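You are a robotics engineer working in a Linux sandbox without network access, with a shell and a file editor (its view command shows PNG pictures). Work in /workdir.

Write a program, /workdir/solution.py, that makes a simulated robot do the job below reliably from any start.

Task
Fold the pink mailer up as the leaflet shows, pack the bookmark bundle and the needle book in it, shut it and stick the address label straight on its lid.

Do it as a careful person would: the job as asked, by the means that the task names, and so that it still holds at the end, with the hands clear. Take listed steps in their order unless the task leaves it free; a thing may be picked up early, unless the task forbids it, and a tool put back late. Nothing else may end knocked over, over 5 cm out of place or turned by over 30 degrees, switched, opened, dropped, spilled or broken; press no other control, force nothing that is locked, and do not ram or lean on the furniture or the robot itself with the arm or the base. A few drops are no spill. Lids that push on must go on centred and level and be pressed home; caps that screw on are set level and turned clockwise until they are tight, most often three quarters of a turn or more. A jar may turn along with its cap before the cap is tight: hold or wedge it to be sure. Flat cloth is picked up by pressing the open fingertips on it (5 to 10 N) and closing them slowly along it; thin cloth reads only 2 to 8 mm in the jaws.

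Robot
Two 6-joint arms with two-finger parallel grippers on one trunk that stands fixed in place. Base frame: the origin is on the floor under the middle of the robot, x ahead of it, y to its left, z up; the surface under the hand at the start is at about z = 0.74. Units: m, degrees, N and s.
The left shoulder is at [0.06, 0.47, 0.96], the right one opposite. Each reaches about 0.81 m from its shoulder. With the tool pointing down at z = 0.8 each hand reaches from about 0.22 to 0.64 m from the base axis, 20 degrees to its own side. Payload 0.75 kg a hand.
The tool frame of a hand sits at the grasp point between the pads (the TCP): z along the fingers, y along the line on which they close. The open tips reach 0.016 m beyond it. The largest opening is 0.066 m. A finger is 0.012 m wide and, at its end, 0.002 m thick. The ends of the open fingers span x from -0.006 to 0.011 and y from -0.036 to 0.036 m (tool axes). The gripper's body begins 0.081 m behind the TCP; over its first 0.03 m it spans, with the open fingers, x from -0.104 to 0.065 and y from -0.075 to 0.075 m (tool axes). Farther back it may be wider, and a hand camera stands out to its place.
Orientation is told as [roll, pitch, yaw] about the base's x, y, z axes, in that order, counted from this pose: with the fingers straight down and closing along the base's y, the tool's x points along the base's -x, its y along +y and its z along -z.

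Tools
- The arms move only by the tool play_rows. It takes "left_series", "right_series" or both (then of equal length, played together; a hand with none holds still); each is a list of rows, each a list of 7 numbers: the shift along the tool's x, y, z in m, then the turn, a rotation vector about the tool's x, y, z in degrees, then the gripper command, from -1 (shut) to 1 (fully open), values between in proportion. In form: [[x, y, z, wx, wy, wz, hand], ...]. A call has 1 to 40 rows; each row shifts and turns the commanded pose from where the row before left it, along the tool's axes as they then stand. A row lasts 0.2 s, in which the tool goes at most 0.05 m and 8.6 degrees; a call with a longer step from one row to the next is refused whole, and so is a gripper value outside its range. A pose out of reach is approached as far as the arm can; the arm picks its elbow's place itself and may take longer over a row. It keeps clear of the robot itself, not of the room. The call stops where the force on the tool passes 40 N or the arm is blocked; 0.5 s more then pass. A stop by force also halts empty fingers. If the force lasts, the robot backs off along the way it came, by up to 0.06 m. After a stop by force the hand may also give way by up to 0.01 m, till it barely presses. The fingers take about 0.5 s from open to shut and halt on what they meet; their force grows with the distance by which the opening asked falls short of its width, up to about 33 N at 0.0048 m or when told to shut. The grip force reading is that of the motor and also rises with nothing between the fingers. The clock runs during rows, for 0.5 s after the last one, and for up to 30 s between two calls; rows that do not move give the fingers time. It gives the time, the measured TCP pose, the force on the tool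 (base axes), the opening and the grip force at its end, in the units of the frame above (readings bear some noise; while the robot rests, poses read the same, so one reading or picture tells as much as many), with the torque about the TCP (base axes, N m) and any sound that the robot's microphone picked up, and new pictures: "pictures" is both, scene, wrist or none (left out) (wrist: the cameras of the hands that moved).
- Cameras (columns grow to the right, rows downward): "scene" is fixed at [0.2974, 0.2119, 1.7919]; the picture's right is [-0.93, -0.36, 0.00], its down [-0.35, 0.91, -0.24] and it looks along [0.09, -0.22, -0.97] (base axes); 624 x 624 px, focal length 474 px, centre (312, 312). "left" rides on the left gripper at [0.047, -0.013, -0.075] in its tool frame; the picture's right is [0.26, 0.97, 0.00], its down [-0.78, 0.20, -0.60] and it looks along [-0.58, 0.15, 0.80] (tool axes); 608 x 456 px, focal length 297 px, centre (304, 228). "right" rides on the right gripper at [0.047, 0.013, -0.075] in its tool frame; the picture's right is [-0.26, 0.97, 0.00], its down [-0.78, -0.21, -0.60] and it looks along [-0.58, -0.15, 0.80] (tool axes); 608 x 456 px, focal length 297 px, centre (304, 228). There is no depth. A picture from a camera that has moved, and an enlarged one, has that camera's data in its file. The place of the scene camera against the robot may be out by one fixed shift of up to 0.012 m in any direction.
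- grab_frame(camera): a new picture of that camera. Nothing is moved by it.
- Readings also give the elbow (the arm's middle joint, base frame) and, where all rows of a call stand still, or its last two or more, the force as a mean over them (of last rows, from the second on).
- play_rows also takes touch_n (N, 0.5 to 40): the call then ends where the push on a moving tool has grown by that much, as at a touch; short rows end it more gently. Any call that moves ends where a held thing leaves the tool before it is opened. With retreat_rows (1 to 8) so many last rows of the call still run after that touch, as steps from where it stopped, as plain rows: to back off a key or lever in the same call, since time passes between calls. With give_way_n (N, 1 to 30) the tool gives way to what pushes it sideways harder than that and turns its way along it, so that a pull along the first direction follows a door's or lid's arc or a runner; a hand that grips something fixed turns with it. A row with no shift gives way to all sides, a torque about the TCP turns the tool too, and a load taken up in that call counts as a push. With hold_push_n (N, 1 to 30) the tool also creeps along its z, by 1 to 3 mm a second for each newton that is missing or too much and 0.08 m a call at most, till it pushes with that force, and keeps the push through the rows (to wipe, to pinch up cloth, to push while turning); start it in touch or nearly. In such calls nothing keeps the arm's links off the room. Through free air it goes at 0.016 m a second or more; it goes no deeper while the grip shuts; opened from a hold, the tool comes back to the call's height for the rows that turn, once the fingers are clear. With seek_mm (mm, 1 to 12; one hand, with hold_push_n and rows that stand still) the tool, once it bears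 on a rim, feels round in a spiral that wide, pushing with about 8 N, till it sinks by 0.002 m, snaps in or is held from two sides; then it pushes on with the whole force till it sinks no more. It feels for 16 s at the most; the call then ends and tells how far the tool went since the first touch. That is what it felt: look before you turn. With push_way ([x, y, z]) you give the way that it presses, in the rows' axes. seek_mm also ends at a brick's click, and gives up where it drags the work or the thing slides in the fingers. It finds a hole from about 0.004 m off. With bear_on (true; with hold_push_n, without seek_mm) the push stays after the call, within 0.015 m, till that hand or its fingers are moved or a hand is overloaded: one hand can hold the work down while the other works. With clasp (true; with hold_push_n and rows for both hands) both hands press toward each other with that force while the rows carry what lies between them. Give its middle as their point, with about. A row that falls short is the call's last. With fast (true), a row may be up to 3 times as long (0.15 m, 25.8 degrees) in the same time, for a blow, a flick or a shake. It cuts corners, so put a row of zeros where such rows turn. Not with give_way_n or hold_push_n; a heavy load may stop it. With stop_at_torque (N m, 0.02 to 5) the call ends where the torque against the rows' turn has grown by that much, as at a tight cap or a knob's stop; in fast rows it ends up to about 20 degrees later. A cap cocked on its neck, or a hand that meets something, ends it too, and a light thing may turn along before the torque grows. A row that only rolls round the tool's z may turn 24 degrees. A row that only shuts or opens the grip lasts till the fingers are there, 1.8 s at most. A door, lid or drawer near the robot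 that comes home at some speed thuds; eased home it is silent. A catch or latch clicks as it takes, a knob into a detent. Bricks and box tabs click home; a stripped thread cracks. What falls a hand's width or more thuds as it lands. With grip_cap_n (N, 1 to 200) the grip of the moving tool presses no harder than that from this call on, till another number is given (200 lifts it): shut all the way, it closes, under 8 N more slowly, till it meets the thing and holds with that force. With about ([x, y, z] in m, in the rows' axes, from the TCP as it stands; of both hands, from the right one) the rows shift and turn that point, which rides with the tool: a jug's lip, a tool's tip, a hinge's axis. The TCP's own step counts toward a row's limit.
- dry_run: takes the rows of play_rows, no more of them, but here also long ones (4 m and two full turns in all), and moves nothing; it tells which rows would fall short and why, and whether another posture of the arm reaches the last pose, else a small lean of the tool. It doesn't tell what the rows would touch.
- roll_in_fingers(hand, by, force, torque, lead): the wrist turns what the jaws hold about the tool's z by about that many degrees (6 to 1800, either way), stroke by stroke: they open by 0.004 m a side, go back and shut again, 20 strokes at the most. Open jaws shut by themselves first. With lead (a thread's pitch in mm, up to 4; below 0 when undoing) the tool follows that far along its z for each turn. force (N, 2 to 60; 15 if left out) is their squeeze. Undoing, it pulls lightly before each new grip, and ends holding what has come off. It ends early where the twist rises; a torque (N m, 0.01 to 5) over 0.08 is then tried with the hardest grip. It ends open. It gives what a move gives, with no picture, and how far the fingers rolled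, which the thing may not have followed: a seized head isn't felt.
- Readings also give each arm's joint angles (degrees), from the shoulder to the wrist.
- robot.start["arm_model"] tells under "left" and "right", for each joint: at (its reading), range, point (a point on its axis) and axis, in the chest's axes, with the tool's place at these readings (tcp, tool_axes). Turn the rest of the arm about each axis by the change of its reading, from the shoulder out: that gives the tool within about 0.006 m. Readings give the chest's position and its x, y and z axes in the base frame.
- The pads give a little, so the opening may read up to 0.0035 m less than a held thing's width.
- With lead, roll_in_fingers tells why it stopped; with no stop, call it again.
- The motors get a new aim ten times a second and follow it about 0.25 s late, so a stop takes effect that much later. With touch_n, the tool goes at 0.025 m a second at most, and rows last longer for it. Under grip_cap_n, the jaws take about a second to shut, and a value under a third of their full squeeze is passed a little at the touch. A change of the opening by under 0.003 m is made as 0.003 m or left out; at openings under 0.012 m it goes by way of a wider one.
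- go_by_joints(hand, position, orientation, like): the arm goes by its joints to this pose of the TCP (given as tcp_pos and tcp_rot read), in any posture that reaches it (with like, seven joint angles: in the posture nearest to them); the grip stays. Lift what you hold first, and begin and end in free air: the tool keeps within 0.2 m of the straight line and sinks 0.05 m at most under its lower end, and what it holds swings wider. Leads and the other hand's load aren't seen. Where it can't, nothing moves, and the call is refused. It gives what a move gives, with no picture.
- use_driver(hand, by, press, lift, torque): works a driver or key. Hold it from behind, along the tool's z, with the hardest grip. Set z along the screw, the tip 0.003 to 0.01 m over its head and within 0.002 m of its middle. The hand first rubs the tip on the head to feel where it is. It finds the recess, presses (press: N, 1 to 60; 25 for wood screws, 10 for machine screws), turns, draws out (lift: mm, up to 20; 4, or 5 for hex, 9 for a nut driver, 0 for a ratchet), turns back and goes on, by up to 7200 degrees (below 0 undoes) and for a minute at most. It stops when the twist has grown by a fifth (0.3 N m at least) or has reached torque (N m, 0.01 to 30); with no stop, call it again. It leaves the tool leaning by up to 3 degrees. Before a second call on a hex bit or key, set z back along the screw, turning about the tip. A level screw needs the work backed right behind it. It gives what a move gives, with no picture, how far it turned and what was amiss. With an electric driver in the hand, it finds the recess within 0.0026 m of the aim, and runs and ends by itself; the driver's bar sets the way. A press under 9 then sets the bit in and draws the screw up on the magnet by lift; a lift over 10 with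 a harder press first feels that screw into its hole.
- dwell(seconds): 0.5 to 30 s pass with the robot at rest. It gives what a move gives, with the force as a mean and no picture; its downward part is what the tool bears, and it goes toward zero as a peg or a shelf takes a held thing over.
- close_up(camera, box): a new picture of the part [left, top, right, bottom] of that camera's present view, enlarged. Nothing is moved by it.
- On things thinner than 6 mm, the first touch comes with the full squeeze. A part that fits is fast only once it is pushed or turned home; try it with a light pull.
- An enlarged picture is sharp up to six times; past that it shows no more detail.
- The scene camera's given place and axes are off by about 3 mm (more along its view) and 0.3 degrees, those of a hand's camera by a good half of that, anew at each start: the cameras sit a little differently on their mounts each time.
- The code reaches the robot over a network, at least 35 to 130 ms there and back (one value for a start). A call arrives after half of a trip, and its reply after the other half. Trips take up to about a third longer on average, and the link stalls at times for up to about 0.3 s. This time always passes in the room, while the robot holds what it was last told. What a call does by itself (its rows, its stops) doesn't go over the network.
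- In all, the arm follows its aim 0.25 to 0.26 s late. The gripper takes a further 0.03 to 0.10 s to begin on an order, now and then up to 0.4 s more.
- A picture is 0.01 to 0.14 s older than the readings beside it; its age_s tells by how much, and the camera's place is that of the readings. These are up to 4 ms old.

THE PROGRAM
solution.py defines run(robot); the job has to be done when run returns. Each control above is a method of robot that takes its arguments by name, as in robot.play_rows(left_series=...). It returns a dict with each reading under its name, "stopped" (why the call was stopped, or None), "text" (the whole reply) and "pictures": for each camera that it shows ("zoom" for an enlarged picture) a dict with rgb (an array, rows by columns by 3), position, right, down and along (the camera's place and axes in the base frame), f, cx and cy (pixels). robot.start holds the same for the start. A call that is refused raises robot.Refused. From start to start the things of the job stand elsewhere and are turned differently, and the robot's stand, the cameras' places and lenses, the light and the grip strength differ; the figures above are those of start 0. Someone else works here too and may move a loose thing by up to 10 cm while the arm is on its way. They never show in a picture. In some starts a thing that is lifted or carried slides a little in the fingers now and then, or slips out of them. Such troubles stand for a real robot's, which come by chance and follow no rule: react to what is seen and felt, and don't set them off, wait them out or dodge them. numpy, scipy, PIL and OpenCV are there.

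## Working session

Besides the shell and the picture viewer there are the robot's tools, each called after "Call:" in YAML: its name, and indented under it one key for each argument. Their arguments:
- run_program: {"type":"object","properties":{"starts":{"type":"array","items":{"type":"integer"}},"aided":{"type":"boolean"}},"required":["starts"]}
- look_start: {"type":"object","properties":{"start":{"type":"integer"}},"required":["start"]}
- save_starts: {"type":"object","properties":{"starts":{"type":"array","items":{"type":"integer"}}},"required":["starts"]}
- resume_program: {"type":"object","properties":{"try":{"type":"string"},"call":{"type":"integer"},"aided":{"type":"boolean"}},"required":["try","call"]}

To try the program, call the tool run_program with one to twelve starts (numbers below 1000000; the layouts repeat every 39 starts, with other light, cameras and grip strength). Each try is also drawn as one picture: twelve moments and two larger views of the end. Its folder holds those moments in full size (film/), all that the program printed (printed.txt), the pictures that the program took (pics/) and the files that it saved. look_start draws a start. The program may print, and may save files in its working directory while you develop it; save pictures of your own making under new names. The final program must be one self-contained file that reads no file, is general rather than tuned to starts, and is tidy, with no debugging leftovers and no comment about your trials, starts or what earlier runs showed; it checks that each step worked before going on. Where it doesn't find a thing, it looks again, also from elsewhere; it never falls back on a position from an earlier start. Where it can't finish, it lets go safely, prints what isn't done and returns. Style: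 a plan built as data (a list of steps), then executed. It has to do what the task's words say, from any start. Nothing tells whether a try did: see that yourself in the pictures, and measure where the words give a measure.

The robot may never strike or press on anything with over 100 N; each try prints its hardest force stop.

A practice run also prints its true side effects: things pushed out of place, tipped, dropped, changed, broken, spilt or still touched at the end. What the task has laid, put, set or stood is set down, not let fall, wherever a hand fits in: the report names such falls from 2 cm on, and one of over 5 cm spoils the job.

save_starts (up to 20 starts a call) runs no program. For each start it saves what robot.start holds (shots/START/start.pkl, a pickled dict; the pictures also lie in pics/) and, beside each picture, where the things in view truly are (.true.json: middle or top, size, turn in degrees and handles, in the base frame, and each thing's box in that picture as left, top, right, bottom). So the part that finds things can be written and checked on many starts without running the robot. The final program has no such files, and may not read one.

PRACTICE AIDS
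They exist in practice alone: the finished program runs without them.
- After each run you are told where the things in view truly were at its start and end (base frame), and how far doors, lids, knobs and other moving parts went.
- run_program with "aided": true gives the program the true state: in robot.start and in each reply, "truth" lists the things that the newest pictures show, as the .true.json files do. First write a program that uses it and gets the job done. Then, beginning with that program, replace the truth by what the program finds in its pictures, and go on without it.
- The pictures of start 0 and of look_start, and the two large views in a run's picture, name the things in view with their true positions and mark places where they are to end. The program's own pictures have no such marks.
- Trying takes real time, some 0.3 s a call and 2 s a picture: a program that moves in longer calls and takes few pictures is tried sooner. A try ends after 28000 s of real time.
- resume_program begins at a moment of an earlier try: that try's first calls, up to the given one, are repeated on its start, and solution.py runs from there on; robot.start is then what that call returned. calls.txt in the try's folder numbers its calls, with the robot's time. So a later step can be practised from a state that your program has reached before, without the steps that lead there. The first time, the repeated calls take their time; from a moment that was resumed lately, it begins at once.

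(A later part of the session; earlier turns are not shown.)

```bash
cd /workdir; cat src/c_mailer.py src/d_room.py src/e_vision.py src/f_hold.py
```

```text
## The mailer
TABLE=740
THICK=2.8
LETTER={'left':'L ','right':'R '}
def mirrored(half): return half+[(-x,y) for x,y in half[::-1]]
def make_panels():
    """For each panel: its parent, a point on its crease, the way from there into it, and its outline when flat."""
    ear=[(87.4,54.5),(130.5,54.5),(134.6,58.8),(134.6,92.3),(109.5,106.7),(87.4,108.2)]
    panels={'base':(None,None,None,mirrored([(90.8,-51.5),(90.8,51.5)])),
     'front':('base',(0,-51.5),(0,-1),mirrored([(.01,-99.3),(5.5,-100.8),(9.5,-104.8),(11,-110.3),(88,-110.3),(88,-51.5)])),
     'back':('base',(0,51.5),(0,1),mirrored([(88,51.5),(88,110.5)])),
     'lid':('back',(0,110.5),(0,1),mirrored([(80,110.5),(80,209.9)])),
     'tuck':('lid',(0,209.9),(0,1),mirrored([(74.8,209.9),(74.8,241),(73,248.8),(68.2,255.8),(61.2,260.3),(53,262)]))}
    for h in HANDS:
        side,sg=LETTER[h],SIDE[h]
        flaps=[('front ear','front',87.4,[(x,-y) for x,y in ear[::-1]]),('back ear','back',87.4,ear),
         ('outer','base',90.8,[(90.8,-53),(149.8,-53),(149.8,53),(90.8,53)]),('top',side+'outer',149.8,[(149.8,-48.7),(156.6,-48.7),(156.6,48.7),(149.8,48.7)]),
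         ('inner',side+'top',156.6,[(156.6,-48.4),(213.3,-45.6),(213.3,-10),(216.2,-8),(216.2,8),(213.3,10),(213.3,45.6),(156.6,48.4)]),
         ('wing','lid',79.5,[(79.5,112),(86.5,113.7),(94.7,117),(102.7,122.2),(112.7,131.6),(120.6,141.6),(129.1,155),(129.1,185.5),(79.5,203)])]
        for name,parent,crease,polygon in flaps: panels[side+name]=(parent,(sg*crease,0),(sg,0),[(sg*x,y) for x,y in polygon][::sg])
    return panels
PANELS=make_panels()
def folded(name,folds):
    """Takes points of the flat panel to where they are with these crease angles."""
    parent,point,way,_=PANELS[name]
    if parent is None: return np.eye(4)
    crease=shift(*point,THICK/2)
    return folded(parent,folds)@crease@pose(R=rotation(folds.get(name,0)*np.array([way[1],-way[0],0])))@inv(crease)
def fill(polygon,step=8):
    low,high=np.min(polygon,0),np.max(polygon,0); grid=np.mgrid[low[0]:high[0]:step,low[1]:high[1]:step].reshape(2,-1).T
    inside=[p for p in grid if cv2.pointPolygonTest(np.array(polygon,'f4'),tuple(p.tolist()),False)>=0]; points=np.vstack([*inside,outline(polygon,step)[0]])
    return np.c_[points,np.full(len(points),THICK/2)]
CARD={name:fill(panel[3]) for name,panel in PANELS.items()}
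def card_points(folds): return np.vstack([at(folded(name,folds),points) for name,points in CARD.items()])
def on_table(x,y,yaw): return shift(x,y,TABLE)@Rz(yaw)
def spring_back(angle):
    """Where a crease comes to rest after it was bent this far."""
    return .55*(angle-8)
## Room for the hands
def shell(x,y,z,step=14):
    """Points on the faces of a box."""
    axes=[np.linspace(a,b,int((b-a)/step)+2) for a,b in(x,y,z)]; points=np.array(np.meshgrid(*axes)).reshape(3,-1).T
    return points[np.any([np.isin(points[:,i],axes[i][[0,-1]]) for i in range(3)],0)]
def finger_points():
    points=[]
    for depth in(0,10,22,36,53,70,85):
        across=np.linspace(np.interp(depth,[0,75],[-5.8,-32]),np.interp(depth,[0,55,70],[5.8,16,26]),2+depth//30)
        points+=[(x,y,-depth) for x in across for y in(0,np.interp(depth,[0,53,70],[2.2,24,26]))]
    return np.array(points)
FINGER=finger_points()
BODY=np.vstack([shell((-32,20),(-77,77),(-117,-88)),shell((20,62),(-30,30),(-108,-83)),shell((-122,-60),(-27,27),(-155,-110)),shell((-30,26),(-28,28),(-235,-117),20)])
FOREARM=shell((-25,25),(-25,25),(-300,10),25)
PLATFORM=(shift(-130,0,825),np.array([300,700,40]))  # what the arms stand on: middle and half sizes
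def fingers(width): one=FINGER+[0,max(width,0)/2,0]; return np.vstack([one,one*[1,-1,1]])
def arm_points(h,q,width):
    frames=links(h,q); return np.vstack([at(frames[5]@TIP,np.vstack([fingers(width),BODY])),at(frames[3],FOREARM)])
def box_room(box,points):
    d=np.abs(at(inv(box[0]),points))-box[1]; return (np.linalg.norm(np.maximum(d,0),axis=1)+np.minimum(d.max(1),0)).min()
def leaflet_room(rig,points):
    """The leaflet leans away from the far end of the work area."""
    return ((points-[rig.far_end,0,TABLE])@[-sind(60),0,cosd(60)]).min()
def ease(rig,h,poses,avoid=None,touch=None,width=66):
    """Rates how much room and reach a hand has along these poses, and tells which way its wrist must bend.

    avoid holds further points to keep away from; touch names a thing that the fingers may meet.
    """
    poses=[x.pose if isinstance(x,To) else x for x in poses]
    path=[between(A,B,t) for A,B in zip(poses,poses[1:]) for t in(0,.25,.5,.75)]+poses[-1:]; postures=[ik(h,T@inv(TIP)) for T in path]
    if not all(postures): return -99,0
    q=np.array(postures)-rig.arm[h].offset
    spare=np.min([np.minimum(q-LIMITS[:,0],LIMITS[:,1]-q).min(2),np.abs(q[...,4])-10,(q[...,2]-25)/2],0).min(0)
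    spare[np.abs(np.diff(q,axis=0,prepend=q[:1])).max((0,2))>90]=-50
    body,tips=[np.vstack([at(T,points) for T in path[::2]]) for points in(BODY,fingers(width))]
    room=[box_room(PLATFORM,body),2*(body[:,2].min()-TABLE),leaflet_room(rig,body)+25]+[box_room(box,body) for box in rig.things.values()]+[3*box_room(box,tips) for name,box in rig.things.items() if name!=touch]
    if avoid is not None: room.append(avoid.query(np.vstack([body,tips]),distance_upper_bound=60)[0].min()-8)
    way=np.argmax(np.minimum(spare,12)+4*(np.array([1,-1])*rig.arm[h].q_wanted[4]>0))
    return min(2*spare.max(),*room),(1,-1)[way]
def first_good(options,rate,enough=16):
    """The rating and the first option that rates well enough, or else the best one."""
    best=(-np.inf,None)
    for option in options:
        rating=rate(option)
        if rating>=enough: return enough,option
        if rating>best[0]: best=rating,option
    return best
def place_for(rig,work):
    """A rating and a place for the mailer with room for work: pairs of a hand and poses in the mailer's frame."""
    card=card_points(rig.folds); best=[-np.inf]
    grid=[(x,y,yaw) for x in(370,355,385,340,305,290) for y in range(-100,221,10) for yaw in(-90,-100,-80,-110)]
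    grid.sort(key=lambda p:2*abs(p[0]-370)+abs(p[1]-rig.mailer[1,3])+5*abs(p[2]+90))
    def rate(M,rating):
        for h,poses in work:
            if rating<=best[0]: break
            rating=min(rating,ease(rig,h,[M@T for T in poses])[0])
        best[0]=max(best[0],rating)
        return rating
    def card_room(M): return 3*min(leaflet_room(rig,at(M,card)),*[box_room(box,at(M,card)) for box in rig.things.values()])
    here=rate(rig.mailer,99)
    if here>=12: return 21,rig.mailer
    rating,place=first_good((on_table(*p) for p in grid),lambda M:rate(M,card_room(M)),20)
    return (rating,place) if rating>here+3 else (here,rig.mailer)
def handier(rig,work):
    """The hand for which work(hand) finds the better place."""
    return max(HANDS,key=lambda h:place_for(rig,work(h))[0])
def room_test(rig,h):
    """A function that tells how far a posture of this arm keeps from everything."""
    other=rig.arm[OTHER[h]]; arm=cKDTree(arm_points(other.h,other.q_wanted+other.offset,other.opening))
    card=cKDTree(at(rig.mailer,card_points(rig.folds)) if rig.mailer is not None else np.zeros((1,3)))
    def room(q,width):
        points=arm_points(h,q+rig.arm[h].offset,width)
        return min(card.query(points,distance_upper_bound=40)[0].min(),arm.query(points,distance_upper_bound=60)[0].min()-15,points[:,2].min()-TABLE,leaflet_room(rig,points),
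                   box_room(PLATFORM,points[:-len(FOREARM)]),*[box_room(box,points) for box in rig.things.values()])
    return room
def travel(rig,h,T,bend=0,width=None,then=()):
    """Takes a free hand to T by the shortest of some routes that keeps clear of everything."""
    arm=rig.arm[h]; room=room_test(rig,h); outward=-SIDE[h]; width=arm.width if width is None else width; widest=max(width,arm.width)
    start,end=arm.q_wanted,arm.solve(T,bend=bend)
    def exits(q):
        yield []
        here=arm.tip(q)
        for way_out in(up(here,60),back(here,60),shift(0,60*outward,70)@here,shift(-50,40*outward,80)@here,up(back(here,70),80),shift(-30,130*outward,130)@here):
            try: near=arm.solve(way_out,q)
            except OutOfReach: continue
            if np.abs(near-q).max()<60: yield [near]
    def aside(q): return np.r_[-8*outward,-5,100,q[3:]]
    pairs=[(a,b) for a in exits(start) for b in exits(end)]
    routes=[[*a,*b,end] for a,b in pairs]+[[*a,aside((a or [start])[0]),aside((b or [end])[0]),*b,end] for a,b in pairs]
    routes.sort(key=lambda route:np.abs(np.diff([start,*route],axis=0)*[2,2,2,1,1,.5]).max(1).sum()+10*len(route))
    ends=[(arm.tip(q)[:3,3],room(q,widest)-3) for q in(start,end)]; legs={}
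    def needed(q): return min(25,*[there+.2*np.linalg.norm(arm.tip(q)[:3,3]-place) for place,there in ends])
    def margin(route):
        for a,b in zip([start,*route],route):
            key=a.tobytes()+b.tobytes()
            if key not in legs: legs[key]=min(room(q,widest)-needed(q) for q in arm.swing(a,b))
            yield legs[key]
    spare,route=first_good(routes,lambda route:min(margin(route)),0)
    dev('tight way',h,round(spare),when=spare<0)
    rig.move(h,Grip(width,1),*map(Swing,route),*then,speed=100,free=True)
## Pictures
Item=namedtuple('Item','size floor')
ITEMS={'bookmark bundle':Item((132,46,16),3),'needle book':Item((76,52,16),19)}
def camera_pose(picture):
    axes=np.c_[picture['right'],picture['down'],picture['along']]; return pose(np.array(picture['position'])*1000,Rotation.from_matrix(axes).as_matrix())
def project(picture,T,points):
    d=(points-T[:3,3])@T[:3,:3]; return d[...,:2]/np.maximum(d[...,2:],1)*picture['f']+[picture['cx']-.5,picture['cy']-.5]
## Holding and moving the mailer
# Hand poses are written for the right hand in the mailer's frame; sg = -1 mirrors them for the left one.
def posed(frame,sg,point,along,closing,camera,offset=0):
    mirror=np.array([sg,1,1]); return frame@hand(mirror*point,mirror*along,mirror*closing,mirror*camera,offset)
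def stand(M,sg,point,tilt,azimuth,roll):
    """Shut fingers on a point, leaning toward azimuth (0: their own side, 90: the lid)."""
    along=lean(tilt,azimuth); top=-lean(90-tilt,azimuth+180)
    camera=cosd(roll)*top+sind(roll)*np.array([-sind(azimuth),cosd(azimuth),0]); T=posed(M,sg,np.array(point,float),along,np.cross(along,camera),camera)
    return up(T,np.abs(T[2,:2])@[5.8,2.2])
def wall_grip(M,sg):
    """Fingers astride the side wall that is nearest, from above."""
    return posed(M,sg,np.array([87.4,-6,20]),lean(28,-90)-.05*EX,EX,EY)
def approach(rig,h,poses,width,*angles,then=()):
    """Takes a hand to the first of the poses that it is to go through, and looks at the mailer once more."""
    let_go(rig,h); start=poses[0].pose if isinstance(poses[0],To) else poses[0]
    travel(rig,h,start,ease(rig,h,poses)[1],width,then); rig.settle(h); look(rig,*angles)
def pinch(rig,h,thickness,what,*way,slack=2.5,**how):
    """Shuts the fingers and checks that they hold something this thick."""
    arm=rig.arm[h]; arm.held_width=thickness; rig.move(h,*way,Grip(0,5),**how)
    dev('pinch',what,round(arm.opening,1))
    if abs(arm.opening-thickness)>slack: raise Trouble(f'the fingers missed the {what}')
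def unpinch(rig,h,width,*then,**how):
    rig.arm[h].held_width=0; rig.move(h,Push(0),Grip(width),*then,grip_cap_n=200,**how)
def hold_floor(rig,h,spot,force=25,onward=()):
    """One hand pins the mailer to the table."""
    arm=rig.arm[h]
    if arm.holds==spot: return
    T=stand(rig.mailer,SIDE[h],*spot); approach(rig,h,[up(T,40),T,*onward],0,then=[up(T,12)])
    T=stand(rig.mailer,SIDE[h],*spot); rig.move(h,up(T,6),T,Push(force),speed=20); arm.holds=spot; dev('hold',h,force=h)
    if arm.lag()[2]<-8: raise Trouble(f'the {h} hand did not get down on the mailer')
def hold_wall(rig,h):
    """One hand takes the mailer by a side wall."""
    arm=rig.arm[h]
    if arm.holds=='wall': return
    park(rig,OTHER[h]); T=wall_grip(rig.mailer,SIDE[h]); approach(rig,h,[back(T,62),T],30)
    T=wall_grip(rig.mailer,SIDE[h]); rig.move(h,back(T,45),T); arm.holds='wall'; pinch(rig,h,9.6,'side wall')
def let_go(rig,h):
    arm=rig.arm[h]; holds,arm.holds=arm.holds,None
    if holds=='wall': unpinch(rig,h,28,back(arm.goal(),62))
    elif holds: rig.move(h,Push(0),back(arm.goal(),25),speed=100)
def park(rig,h):
    let_go(rig,h); T=stand(on_table(300,0,-90),SIDE[h],(400,0,170),5,30,90)
    if apart(T,rig.arm[h].goal())[0]>5: travel(rig,h,T,1)
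def drag(rig,hands,goal):
    """Slides the mailer over the mat with these hands, which pull against the friction of their own push."""
    start=rig.mailer; length,angle=apart(start,goal); shares=np.linspace(0,1,int(max(length/10,angle/3))+4)[1:]; states={h:[] for h in hands}
    for h in hands:
        arm=rig.arm[h]; grip=inv(start)@arm.goal(); q=arm.q_wanted; way=((goal-start)@grip)[:3,3]; pull=-.45*arm.force[2]*way/(np.linalg.norm(way)+3)
        for t in shares:
            q=arm.solve(between(start,goal,t)@grip,q); states[h].append((q,arm.width,arm.force+pull))
    rig.mailer=goal; rig.play(states,wait=2)
    for h in hands: dev('dragged',h,force=h)
def best_spot(rig,h,spots,folds,goal=None):
    """A spot for shut fingers that keeps the hand clear of the card with these folds, and that it can take to goal."""
    card=at(rig.mailer,card_points(folds)); raised=cKDTree(np.vstack([card[card[:,2]>TABLE+12],[0,0,0]]))
    def rate(spot):
        T=stand(rig.mailer,SIDE[h],*spot); end=T if goal is None else stand(goal,SIDE[h],*spot)
        return min(ease(rig,h,[up(T,40),T,end],width=0)[0],ease(rig,h,[T],raised,width=0)[0])
    rating,spot=first_good(spots,rate); dev('spot',h,round(rating),spot); dev('tight spot',h,round(rating),spot,when=rating<8)
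    return spot
SLIDE_SPOTS=[((x,0,3),tilt,azimuth,roll) for x in(170,120) for tilt in(15,30,42) for azimuth in(0,45,-45,80) for roll in(0,90,-90,180)]
def slide(rig,goal):
    """Both hands press on the flat sides of the blank and slide it to goal."""
    for h in HANDS: park(rig,h)
    for h in HANDS: spot=best_spot(rig,h,SLIDE_SPOTS,rig.folds,goal); hold_floor(rig,h,spot,14,[stand(goal,SIDE[h],*spot)])
    drag(rig,HANDS,goal)
    for h in HANDS: let_go(rig,h)
def make_room(rig,work,holder=None):
    """Moves the mailer, if need be, to where there is room for the work: by the holder's wall, if that stands."""
    look(rig)
    for _ in range(2):
        rating,goal=place_for(rig,work+([(holder,[wall_grip(np.eye(4),SIDE[holder])])] if holder else []))
        dev('place',round(rating),goal[:2,3],round(yaw_of(goal)),when=goal is not rig.mailer); dev('tight place',round(rating),when=rating<9)
        if goal is rig.mailer: return
        if holder: hold_wall(rig,holder); rig.move(holder,Push(1)); drag(rig,[holder],goal); rig.move(holder,Push(22))
        else: slide(rig,goal)
        look(rig,slack=3)
def pin(rig,h,spot,work,force=25):
    """Makes room for the work and has this hand pin the mailer's base."""
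    if rig.arm[h].holds!=spot: make_room(rig,[*work,(h,[stand(np.eye(4),SIDE[h],*spot)])]); park(rig,OTHER[h]); hold_floor(rig,h,spot,force); look(rig)
SIDE_SPOT=((55,-4,3),32,-5,-140)
def steady(rig,h,*works):
    """Makes room for these runs of poses of one hand, and has the other one hold the mailer."""
    holder=OTHER[h]; work=[(h,poses) for poses in works]
    if rig.folds[LETTER[holder]+'outer']<80: return pin(rig,holder,SIDE_SPOT,work)
    make_room(rig,work,holder); hold_wall(rig,holder)
    if rig.arm[holder].force[2]>-20: rig.move(holder,Push(22)); look(rig)
def withdraw(rig):
    """After a mishap, takes the hands out of the mailer: first the working one, then the one that holds it."""
    for h in sorted(HANDS,key=lambda h:rig.arm[h].holds is not None):
        arm=rig.arm[h]
        try:
            if arm.holds: let_go(rig,h)
            elif arm.carries and arm.carries.name in ITEMS: put_back(rig,h)
            elif not arm.carries and room_test(rig,h)(arm.q,arm.opening)<15:
                arm.resync(); unpinch(rig,h,max(arm.opening,min(arm.opening+25,40)),back(arm.goal(),60))
        except Trouble as trouble: print(f'While drawing back: {trouble}.')
```

```bash
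cd /workdir; cat src/g_fold.py
```

```text
## Folding
Edge=namedtuple('Edge','point outward span camera grip angle')
WING_EDGE=Edge((129.1,168),EX,56,EY,6,24)
EAR_EDGE=Edge((134.6,-77),EX,53,EY,6,28)
SIDE_EDGE=Edge((213.3,-22),EX,58,-EY,11,29)
def pry_pose(M,sg,edge,angle,width,side=0):
    """The inner fingertip stands beside a crease; the hand is turned about it by angle and leans sideways by side."""
    out=edge.outward; along=(sind(angle)*out-cosd(angle)*EZ)*cosd(side)+sind(side)*edge.camera
    T=posed(M,sg,np.array([*edge.point,2.6])-edge.span*out,along,cosd(angle)*out+sind(angle)*EZ,edge.camera,-width/2)
    return T@shift(-5.8*np.sign(side),0,0)
def pry_poses(M,sg,edge,side=0):
    down=pry_pose(M,sg,edge,-2,edge.span+8,side); return [up(down,40),down,pry_pose(M,sg,edge,edge.angle,edge.span,side)]
def pry(rig,h,name,edge):
    """Starts a flat flap: one fingertip stands beside its crease, the other takes its cut edge and lifts it."""
    arm=rig.arm[h]; width=min(66,edge.span+9); side=first_good((0,15,25,35),lambda side:ease(rig,h,pry_poses(rig.mailer,SIDE[h],edge,side))[0])[1]
    def place(angle,width): return pry_pose(rig.mailer,SIDE[h],edge,angle,width,side)
    for roll in(-2,-2.7,-1.3):
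        approach(rig,h,pry_poses(rig.mailer,SIDE[h],edge,side),width,name,then=[up(place(roll,width),14)])
        if rig.folds[name]>=6: return
        rig.move(h,up(place(roll,width),6),place(roll,width),Push(2.5*edge.grip+4),speed=20); dev('lag',arm.lag().round(1))
        arm.held_width=edge.span; rig.move(h,To(place(roll,edge.span+1),0),Grip(0,8),grip_cap_n=edge.grip); span=arm.opening; dev('pinch',name,round(span,1))
        if abs(span-edge.span)<7:
            arm.q_wanted=arm.solve(place(roll,span)); rig.folds[name]=edge.angle
            rig.move(h,place(edge.angle,span),turn=15,wait=2); dev('pried',round(arm.opening,1),angles=name); rig.folds[name]=spring_back(edge.angle)
        arm.held_width=0; rig.move(h,Grip(66),Push(0),up(arm.goal(),30),grip_cap_n=200); look(rig,name)
        if rig.folds[name]>=6: return
    raise Trouble(f'the {name} does not come up')
Key=namedtuple('Key','angle x radius depth slope swing width')
def wall_pose(M,sg,wall,key):
    """The pad behind a long wall: its tip at x, radius from the crease and depth into the card."""
    out=EY if wall=='back' else -EY; along=-cosd(key.slope)*(cosd(key.swing)*EX+sind(key.swing)*out)-sind(key.slope)*EZ
    return posed(M@folded(wall,{wall:key.angle}),sg,key.x*EX+(51.5+key.radius)*out+key.depth*EZ,along,EZ,out-.3*EX,-key.width/2)
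def wall_keys(*rows): return [Key(*row) for row in rows]
def key_at(keys,angle): return Key(angle,*[np.interp(angle,[key.angle for key in keys],column) for column in list(zip(*keys))[1:]])
UNDER_WING=wall_keys((0,135,116,2,42,-12,66),(0,118,116,2,42,-12,66))
UNDER_EAR=wall_keys((0,150,26,5,42,-15,66),(1,124,26,4,42,-15,66),(0,105,42,5,44,-15,66))
OVERFOLD={'back':wall_keys((2,68,110,3,36,-10,66),(15,68,100,-3,26,-4,66),(30,72,82,0,12,8,66),(45,72,66,0,4,20,50),(60,72,53,0,0,28,20),(74,72,50,0,0,25,20),(88,72,50,0,-2,25,20),(103,72,50,0,-8,25,24),(119,72,50,0,-16,25,28),(130,72,50,0,-24,20,28),(141,72,50,0,-34,15,28),(150,72,50,0,-44,10,28),(157,72,50,0,-49,5,28),(158,72,50,0,-49,5,28)),
 'front':wall_keys((45,58,52,0,10,22,50),(63,52,52,0,1,30,28),(77,48,52,0,-4,30,28),(91,48,52,0,-8,30,28),(105,48,52,0,-15,30,29),(118,48,52,0,-21,30,30),(131,48,52,0,-27,30,31),(141,48,52,0,-33,30,31),(150,48,52,0,-41,30,31),(154,48,52,0,-44,30,31),(154.1,48,52,0,-44,30,31))}
LIFT_BACK=OVERFOLD['back'][:6]
LIFT_SPOTS=[((10,y,3),tilt,azimuth,roll) for y in(-5,12) for tilt in(35,48,18) for azimuth in(-30,-5,-55,15) for roll in(0,-30,30,-70)]
EAR_SPOT=((30,0,3),20,-25,-120)
OVERFOLD_SPOT={'back':((0,-18,3),38,-75,-90),'front':((72,21,3),45,0,100)}
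def crease_moment(wall,angle):
    """What it takes to bend a long wall this far for the first time, in N mm."""
    return 14*min(angle,.45*angle+4.4)+np.interp(angle,[122,138,158],[0,200,500] if wall=='back' else [0,0,300])
def push_wall(rig,h,wall,keys,rest=None,inward=0,across=0):
    """Pushes a long wall through these keys with the force that its crease needs, adding to it where the hand lags."""
    arm=rig.arm[h]; extra=0
    for key in keys:
        R=(rig.mailer@folded(wall,{wall:key.angle}))[:3,:3]; rig.folds[wall]=key.angle
        need=(crease_moment(wall,key.angle) if rest is None else 14*(key.angle-rest))/key.radius
        force=R@[-SIDE[h]*across*need*sind(key.angle)**2,-inward if wall=='back' else inward,need+extra+1e-3]
        rig.move(h,To(wall_pose(rig.mailer,SIDE[h],wall,key),key.width,force),speed=40,turn=15); extra=np.clip(extra+.8*arm.lacking(R[:,2]),-3,7)
        dev('push',key.angle,round(extra,1),force=h)
def way_behind(keys,angle,ear=0):
    """The keys that bring a finger from the side behind a long wall and its ear, which stand at these angles."""
    key=key_at(keys,angle-2)._replace(width=50); high=key._replace(depth=min(0,47*sind(ear))-8,slope=key.slope+6,swing=max(key.swing,32))
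    return [high._replace(x=150),high._replace(x=115),key._replace(depth=-5)]
def reach_behind(rig,h,wall,keys):
    """Brings a finger behind a wall that stands partly raised; returns the keys that are still to go."""
    def way(): return way_behind(keys,rig.folds[wall],rig.folds[LETTER[h]+wall+' ear'])
    approach(rig,h,[wall_pose(rig.mailer,SIDE[h],wall,key) for key in way()+keys[-3:]],50,wall)
    rig.move(h,*[wall_pose(rig.mailer,SIDE[h],wall,key) for key in way()])
    return [key for key in keys if key.angle>rig.folds[wall]+2]
def leave_wall(rig,h,wall,keys,angles,rest,ear):
    """Lets a long wall spring back through these angles, and takes the hand away from it."""
    push_wall(rig,h,wall,[key._replace(width=max(key.width,38)) for key in(key_at(keys,angle) for angle in angles)],rest); rig.folds.update({wall:rest-3,'L '+wall+' ear':ear,'R '+wall+' ear':ear})
    way=way_behind(keys,rest-3,ear); way[-1]=way[-1]._replace(depth=way[0].depth)
    rig.move(h,*[To(wall_pose(rig.mailer,SIDE[h],wall,key),46,(0,0,0)) for key in way[::-1]])
def overfold(rig,h,wall):
    """Bends a long wall far past upright and keeps it there a while, so that it springs back to upright."""
    push_wall(rig,h,wall,reach_behind(rig,h,wall,OVERFOLD[wall]),inward=3.5,across=.6*(wall=='front')); dev('overfolded',angles=wall); rig.call('dwell',seconds=30)
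    if wall=='back': rig.folds['lid']=-30
    leave_wall(rig,h,wall,OVERFOLD[wall],(125,91),88,-22)
def ear_pinch(M,sg,wall_angle,ear_angle,swing,width=THICK):
    """The pads lie on the faces of a front ear, close to its crease."""
    ear='LR'[sg>0]+' front ear'; frame=M@folded(ear,{'front':wall_angle,ear:ear_angle})
    return posed(frame,sg,np.array([102,-93.5,0]),-cosd(swing)*EX+sind(swing)*EY,EZ,-EY,-width/2)
LIFT_FRONT=[(0,47,-15),(10,46,-12),(25,42,-3),(45,30,12),(70,18,24),(92,12,28)]
def lift_poses(M,h): return [wall_pose(M,SIDE[h],'back',key) for key in UNDER_WING+LIFT_BACK+way_behind(LIFT_BACK,33)[:1]]
def lift_work(h): return [(h,pry_poses(np.eye(4),SIDE[h],WING_EDGE,22)),(h,lift_poses(np.eye(4),h))]
def raise_back(rig):
    """Starts the back wall by way of a lid wing."""
    look(rig,'back','lid'); h=handier(rig,lift_work); holder=OTHER[h]; wing=LETTER[h]+'wing'; make_room(rig,lift_work(h)); park(rig,holder)
    spot=best_spot(rig,holder,LIFT_SPOTS,{'back':72})
    if rig.folds['back']<8:
        pry(rig,h,wing,WING_EDGE); poses=lift_poses(rig.mailer,h); travel(rig,h,up(poses[0],60),ease(rig,h,poses)[1]); hold_floor(rig,holder,spot,20); look(rig)
        rig.move(h,up(lift_poses(rig.mailer,h)[0],6),free=True); rig.settle(h); keys=UNDER_WING+LIFT_BACK
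    else:
        hold_floor(rig,holder,spot,20); keys=reach_behind(rig,h,'back',LIFT_BACK)
    push_wall(rig,h,'back',keys); dev('lifted',angles=('back','lid')); rig.folds[wing]=10; leave_wall(rig,h,'back',LIFT_BACK,(56,40),36,0)
def back_work(h):
    M=np.eye(4); sg=SIDE[h]; keys=OVERFOLD['back']; keys=way_behind(keys,33)+keys[3:6]+keys[7:-1:2]+way_behind(keys,85,-22)[::-2]
    return [(h,[wall_pose(M,sg,'back',key) for key in keys]),(OTHER[h],[stand(M,-sg,*OVERFOLD_SPOT['back'])]),*front_work()]
def front_work():
    M=np.eye(4); work=[('left',pry_poses(M,-1,EAR_EDGE)),('left',[wall_pose(M,-1,'front',UNDER_EAR[0])]+[ear_pinch(M,-1,*key) for key in LIFT_FRONT]),('left',[wall_pose(M,-1,'front',key) for key in way_behind(OVERFOLD['front'],43)[:1]+OVERFOLD['front'][:-1:3]])]
    return work+[('right',[stand(M,1,*spot)]) for spot in(EAR_SPOT,OVERFOLD_SPOT['front'])]
def stand_back(rig):
    look(rig,'back','lid'); h=handier(rig,back_work); pin(rig,OTHER[h],OVERFOLD_SPOT['back'],back_work(h),27); overfold(rig,h,'back')
def raise_front(rig):
    """Starts the front wall by its left ear."""
    h='left'; ear='L front ear'; arm=rig.arm[h]; make_room(rig,front_work()); park(rig,'right'); look(rig,'front')
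    if rig.folds['front']<7: pry(rig,h,ear,EAR_EDGE)
    keys=[key._replace(angle=max(key.angle,rig.folds['front']-3)) for key in UNDER_EAR]; lift=[key for key in LIFT_FRONT if key[0]>keys[0].angle+3]; start=(keys[0].angle,*LIFT_FRONT[0][1:])
    poses=[wall_pose(rig.mailer,-1,'front',key) for key in keys]+[ear_pinch(rig.mailer,-1,*key) for key in lift]
    travel(rig,h,shift(0,30,60)@poses[0],ease(rig,h,poses)[1],66); hold_floor(rig,'right',EAR_SPOT); look(rig)
    rig.move(h,up(wall_pose(rig.mailer,-1,'front',keys[0]),4),free=True); rig.settle(h)
    rig.folds[ear]=47; rig.move(h,*[wall_pose(rig.mailer,-1,'front',key) for key in keys],ear_pinch(rig.mailer,-1,*start,66),To(ear_pinch(rig.mailer,-1,*start,4),4),speed=40); pinch(rig,h,THICK,'front ear')
    for key in lift:
        rig.folds.update({'front':key[0],ear:key[1]}); normal=(rig.mailer@folded('front',rig.folds))[:3,2]
        rig.move(h,To(ear_pinch(rig.mailer,-1,*key),None,normal*crease_moment('front',key[0])/42),speed=40,turn=15); dev('lift',key[0],round(arm.opening,1),angles='front',force=h)
    rig.folds.update({'front':45,ear:20}); T=ear_pinch(rig.mailer,-1,45,22,16); rig.move(h,To(T,None,(0,0,0))); unpinch(rig,h,26,back(T,55))
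def stand_front(rig):
    hold_floor(rig,'right',OVERFOLD_SPOT['front'],26); overfold(rig,'left','front')
def wall_is_raised(rig,wall):
    look(rig,wall,'lid',slack=3); return rig.folds[wall]>=(26 if wall=='back' else 33)
def wall_stands(rig,wall):
    look(rig,wall,'lid',slack=3); return rig.folds[wall]>=79
# The fingers pass astride a long wall: x of the tips, how far the inner pad is before the card, the opening.
EAR_WAY=[(155,-32,14),(116,-32,14),(120,6,26),(110,26,34),(92,32,38),(76,31,37),(72,34,30),(65,28,24),(61,17,13)]
EAR_WAY_OUT=[(72,40,36),(80,46,43),(92,50,50),(110,46,50),(140,40,50)]
def ear_way(M,sg,wall,angle,keys): return [To(wall_pose(M,sg,wall,Key(angle,x,28,gap-width,0,32,width)),width) for x,gap,width in keys]
def fold_ear(rig,h,wall):
    """Sweeps an ear in with the inner finger and squeezes it toward its wall, so that it springs back to square."""
    ear=LETTER[h]+wall+' ear'; steady(rig,h,*side_work(h,'ears'))
    def way(keys): return ear_way(rig.mailer,SIDE[h],wall,rig.folds[wall],keys)
    approach(rig,h,way(EAR_WAY),14,wall)
    for keys,angle,speed in((EAR_WAY[:6],100,50),(EAR_WAY[6:8],135,30),(EAR_WAY[8:],160,15)): rig.folds[ear]=angle; rig.move(h,*way(keys),speed=speed)
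    rig.call('dwell',seconds=6); dev('squeezed',round(rig.arm[h].opening,1),angles=ear,force=h); rig.folds[ear]=94; rig.move(h,*way(EAR_WAY_OUT),speed=40)
def ear_is_in(rig,h,wall):
    ear=LETTER[h]+wall+' ear'; look(rig,ear); return rig.folds[ear]>80
def side_pose(M,sg,x,z,slope,camera,offset):
    """The fingers point in across a side of the blank and down by slope; the tip of one pad is at x, z."""
    return posed(M,sg,np.array([x,-3*(camera[1]<0),z]),-cosd(slope)*EX-sind(slope)*EZ,sind(slope)*EX-cosd(slope)*EZ,camera,offset)
def hook_way(M,sg,keys): return [side_pose(M,sg,x,z,slope,EY,33) for x,z,slope in keys]
def roll_way(M,sg,keys): return [To(side_pose(M,sg,x,z,slope,-EY,-width/2),width) for x,z,slope,width in keys]
HOOK=[(223,34,57),(223,4,57),(204,4,55),(189,14,46),(177,38,35),(151,69,28),(122,87,28),(92,92,28)]
UNHOOK=[(130,83,28),(165,60,30),(215,62,34)]
ROLL_UP=[(205,68,84,66),(170,76,80,66),(135,90,74,66),(100,88,72,66),(80,84,72,66)]
ROLL_IN=[(67,72,72,62),(61,56,72,52),(53,44,76,54),(62,39,84,42),(70,36,94,33),(73,34,101,29)]
ROLL_SHUT=[(76,35,100,24),(80,36,94,16),(83,36,89,10),(83,39,86,10)]
ROLL_DOWN=[(83,28,91,10),(83,20,92,10),(83,13,92,10)]
def side_work(h,stage):
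    """The runs of poses for a stage of the work on one side; the left side is done in one place."""
    M=np.eye(4); sg=SIDE[h]
    stages={'ears':[[to.pose for to in ear_way(M,sg,wall,87,EAR_WAY[::2])] for wall in('front','back')],'pry':[pry_poses(M,sg,SIDE_EDGE)],
            'hook':[hook_way(M,sg,HOOK[1::2]+UNHOOK[-1:])],'roll':[[to.pose for to in roll_way(M,sg,ROLL_UP[::2]+ROLL_IN[2::3]+ROLL_DOWN[-1:])]]}
    return stages[stage] if h=='right' else sum(stages.values(),[])
def raise_side(rig,h):
    """Gets a finger under a side of the blank and breaks the crease of its outer wall."""
    side=LETTER[h]; sg=SIDE[h]
    steady(rig,h,*side_work(h,'pry')); pry(rig,h,side+'inner',SIDE_EDGE); steady(rig,h,*side_work(h,'hook'))
    way=hook_way(rig.mailer,sg,HOOK); approach(rig,h,way,66,then=[up(way[1],10)])
    way=hook_way(rig.mailer,sg,HOOK); rig.folds.update({side+'outer':84,side+'top':6,side+'inner':16}); rig.move(h,up(way[1],3),*way[1:],speed=50); dev('hooked',angles=side+'outer',force=h)
    rig.folds.update({side+'outer':44,side+'top':4,side+'inner':14}); rig.move(h,*hook_way(rig.mailer,sg,UNHOOK),speed=80)
def side_is_raised(rig,h):
    side=LETTER[h]; look(rig,side+'outer',side+'inner'); return rig.folds[side+'outer']>30
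def roll_side(rig,h):
    """Rolls a side over the ears, squeezes the double wall shut and slides down it till the tab clicks into its slot."""
    side=LETTER[h]; arm=rig.arm[h]; steady(rig,h,*side_work(h,'roll'))
    def way(keys): return roll_way(rig.mailer,SIDE[h],keys)
    approach(rig,h,way(ROLL_UP+ROLL_IN+ROLL_DOWN),66); rig.clicked=False
    rig.folds.update({side+'outer':90,side+'top':10,side+'inner':23}); rig.move(h,*way(ROLL_UP),speed=50)
    rig.folds.update({side+'top':90,side+'inner':45,side+'front ear':90,side+'back ear':90})
    for to in way(ROLL_IN): rig.move(h,to,speed=30,turn=20); dev('roll',angles=(side+'outer',side+'top',side+'inner'),force=h)
    rig.folds[side+'inner']=90; arm.held_width=9.6
    for to in way(ROLL_SHUT):
        rig.move(h,To(to.pose,0),Grip(0),speed=10,turn=10,grip_cap_n=24); dev('shut',round(arm.opening,1),angles=(side+'outer',side+'top',side+'inner'),force=h)
        if arm.opening<10.5: break
    for to in way(ROLL_DOWN):
        if rig.clicked or arm.opening>12: break
        rig.move(h,to.pose,speed=15); dev('down',round(arm.opening,1),rig.clicked,angles=(side+'outer',side+'top',side+'inner'),force=h)
    above,over,on_top=way([(84,75,90,10),(85.5,69,90,0),(85.5,62,90,0)]); unpinch(rig,h,24,above.pose)
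    if not rig.clicked: rig.folds.update({side+'outer':52,side+'top':55,side+'inner':55}); raise Trouble('the tab did not click into its slot')
    rig.move(h,over,Grip(0,2)); rig.move(h,on_top,Push(30),Grip(0,2),Push(0),up(over.pose,10),speed=15)
def side_is_locked(rig,h):
    outer=LETTER[h]+'outer'; look(rig,outer); return rig.folds[outer]>80
def turn_flap(rig,h,name,grip,angle,rest,seconds):
    """Pinches a flap of the lid and turns it by angle; grip gives the hand's pose for each angle of the flap."""
    start=rig.folds[name]; turns=np.linspace(start,angle,5)[1:]
    approach(rig,h,[back(grip(start),55),*map(grip,[start,*turns])],50,'lid',name); start=rig.folds[name]
    rig.move(h,back(grip(start),45),grip(start)); pinch(rig,h,THICK,name)
    for rig.folds[name] in turns: rig.move(h,grip(rig.folds[name]),turn=20)
    rig.call('dwell',seconds=seconds); dev('turned',angles=name); rig.folds[name]=rest
    rig.move(h,grip((angle+rest)/2),grip(rest+2)); unpinch(rig,h,30,back(grip(rest+2),58))
def tuck_pose(M,folds,angle): return posed(M@folded('tuck',dict(folds,tuck=angle)),1,np.array([52,233.9,THICK/2]),-cosd(25)*EX-sind(25)*EY,EZ,EY)
def fold_tuck(rig):
    look(rig,'lid','tuck'); poses=[tuck_pose(np.eye(4),rig.folds,angle) for angle in(0,60,120)]; steady(rig,'right',[back(poses[0],55),*poses])
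    turn_flap(rig,'right','tuck',lambda angle:tuck_pose(rig.mailer,rig.folds,angle),120,66,10)
def tuck_is_bent(rig):
    look(rig,'lid','tuck'); return rig.folds['tuck']>55
def wing_pose(M,sg,folds,angle):
    wing='LR'[sg>0]+' wing'; return posed(M@folded(wing,{**folds,wing:angle}),sg,np.array([99.5,160,THICK/2]),-sind(55)*EX-cosd(55)*EY,EZ,EY)
def lid_way(M,sg,folds,keys):
    """Both pads lie along the lid: x of their tips, how far the front one is before the card, the opening, the push."""
    frame=M@folded('lid',folds)
    return [To(posed(frame,sg,np.array([x,160.5,gap-width]),-cosd(35)*EX-sind(35)*EY,EZ,EY-.3*EX,-width/2),width,-sg*push*M[:3,0]) for x,gap,width,push in keys]
WING_WAY=[(140,28,40,0),(106,28,40,0),(94,36,48,3),(79,38,48,7),(65,35,41,8),(55,28,30,5),(48,18,17,0),(47,15,14,0)]
WING_WAY_OUT=[(56,36,40,0),(70,48,54,0),(84,54,62,0),(102,54,62,0),(140,46,62,0)]
def fold_wing(rig,h):
    """Turns a wing of the lid in, then squeezes it toward the lid, so that it springs back to a little past square."""
    wing=LETTER[h]+'wing'; sg=SIDE[h]; look(rig,'lid',wing); turns=[wing_pose(np.eye(4),sg,rig.folds,angle) for angle in(0,55,108)]
    steady(rig,h,[back(turns[0],55),*turns],[to.pose for to in lid_way(np.eye(4),sg,rig.folds,WING_WAY[::3])])
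    if rig.folds[wing]<45: turn_flap(rig,h,wing,lambda angle:wing_pose(rig.mailer,sg,rig.folds,angle),108,55,3)
    approach(rig,h,lid_way(rig.mailer,sg,rig.folds,WING_WAY),40,'lid')
    for to,rig.folds[wing] in zip(lid_way(rig.mailer,sg,rig.folds,WING_WAY),(55,55,70,90,110,130,150,156)): rig.move(h,to,speed=30)
    rig.call('dwell',seconds=5); dev('squeezed',angles=wing); rig.folds[wing]=96; rig.move(h,*lid_way(rig.mailer,sg,rig.folds,WING_WAY_OUT),speed=40)
def wing_is_in(rig,h):
    wing=LETTER[h]+'wing'; look(rig,'lid',wing); return rig.folds[wing]>88
```

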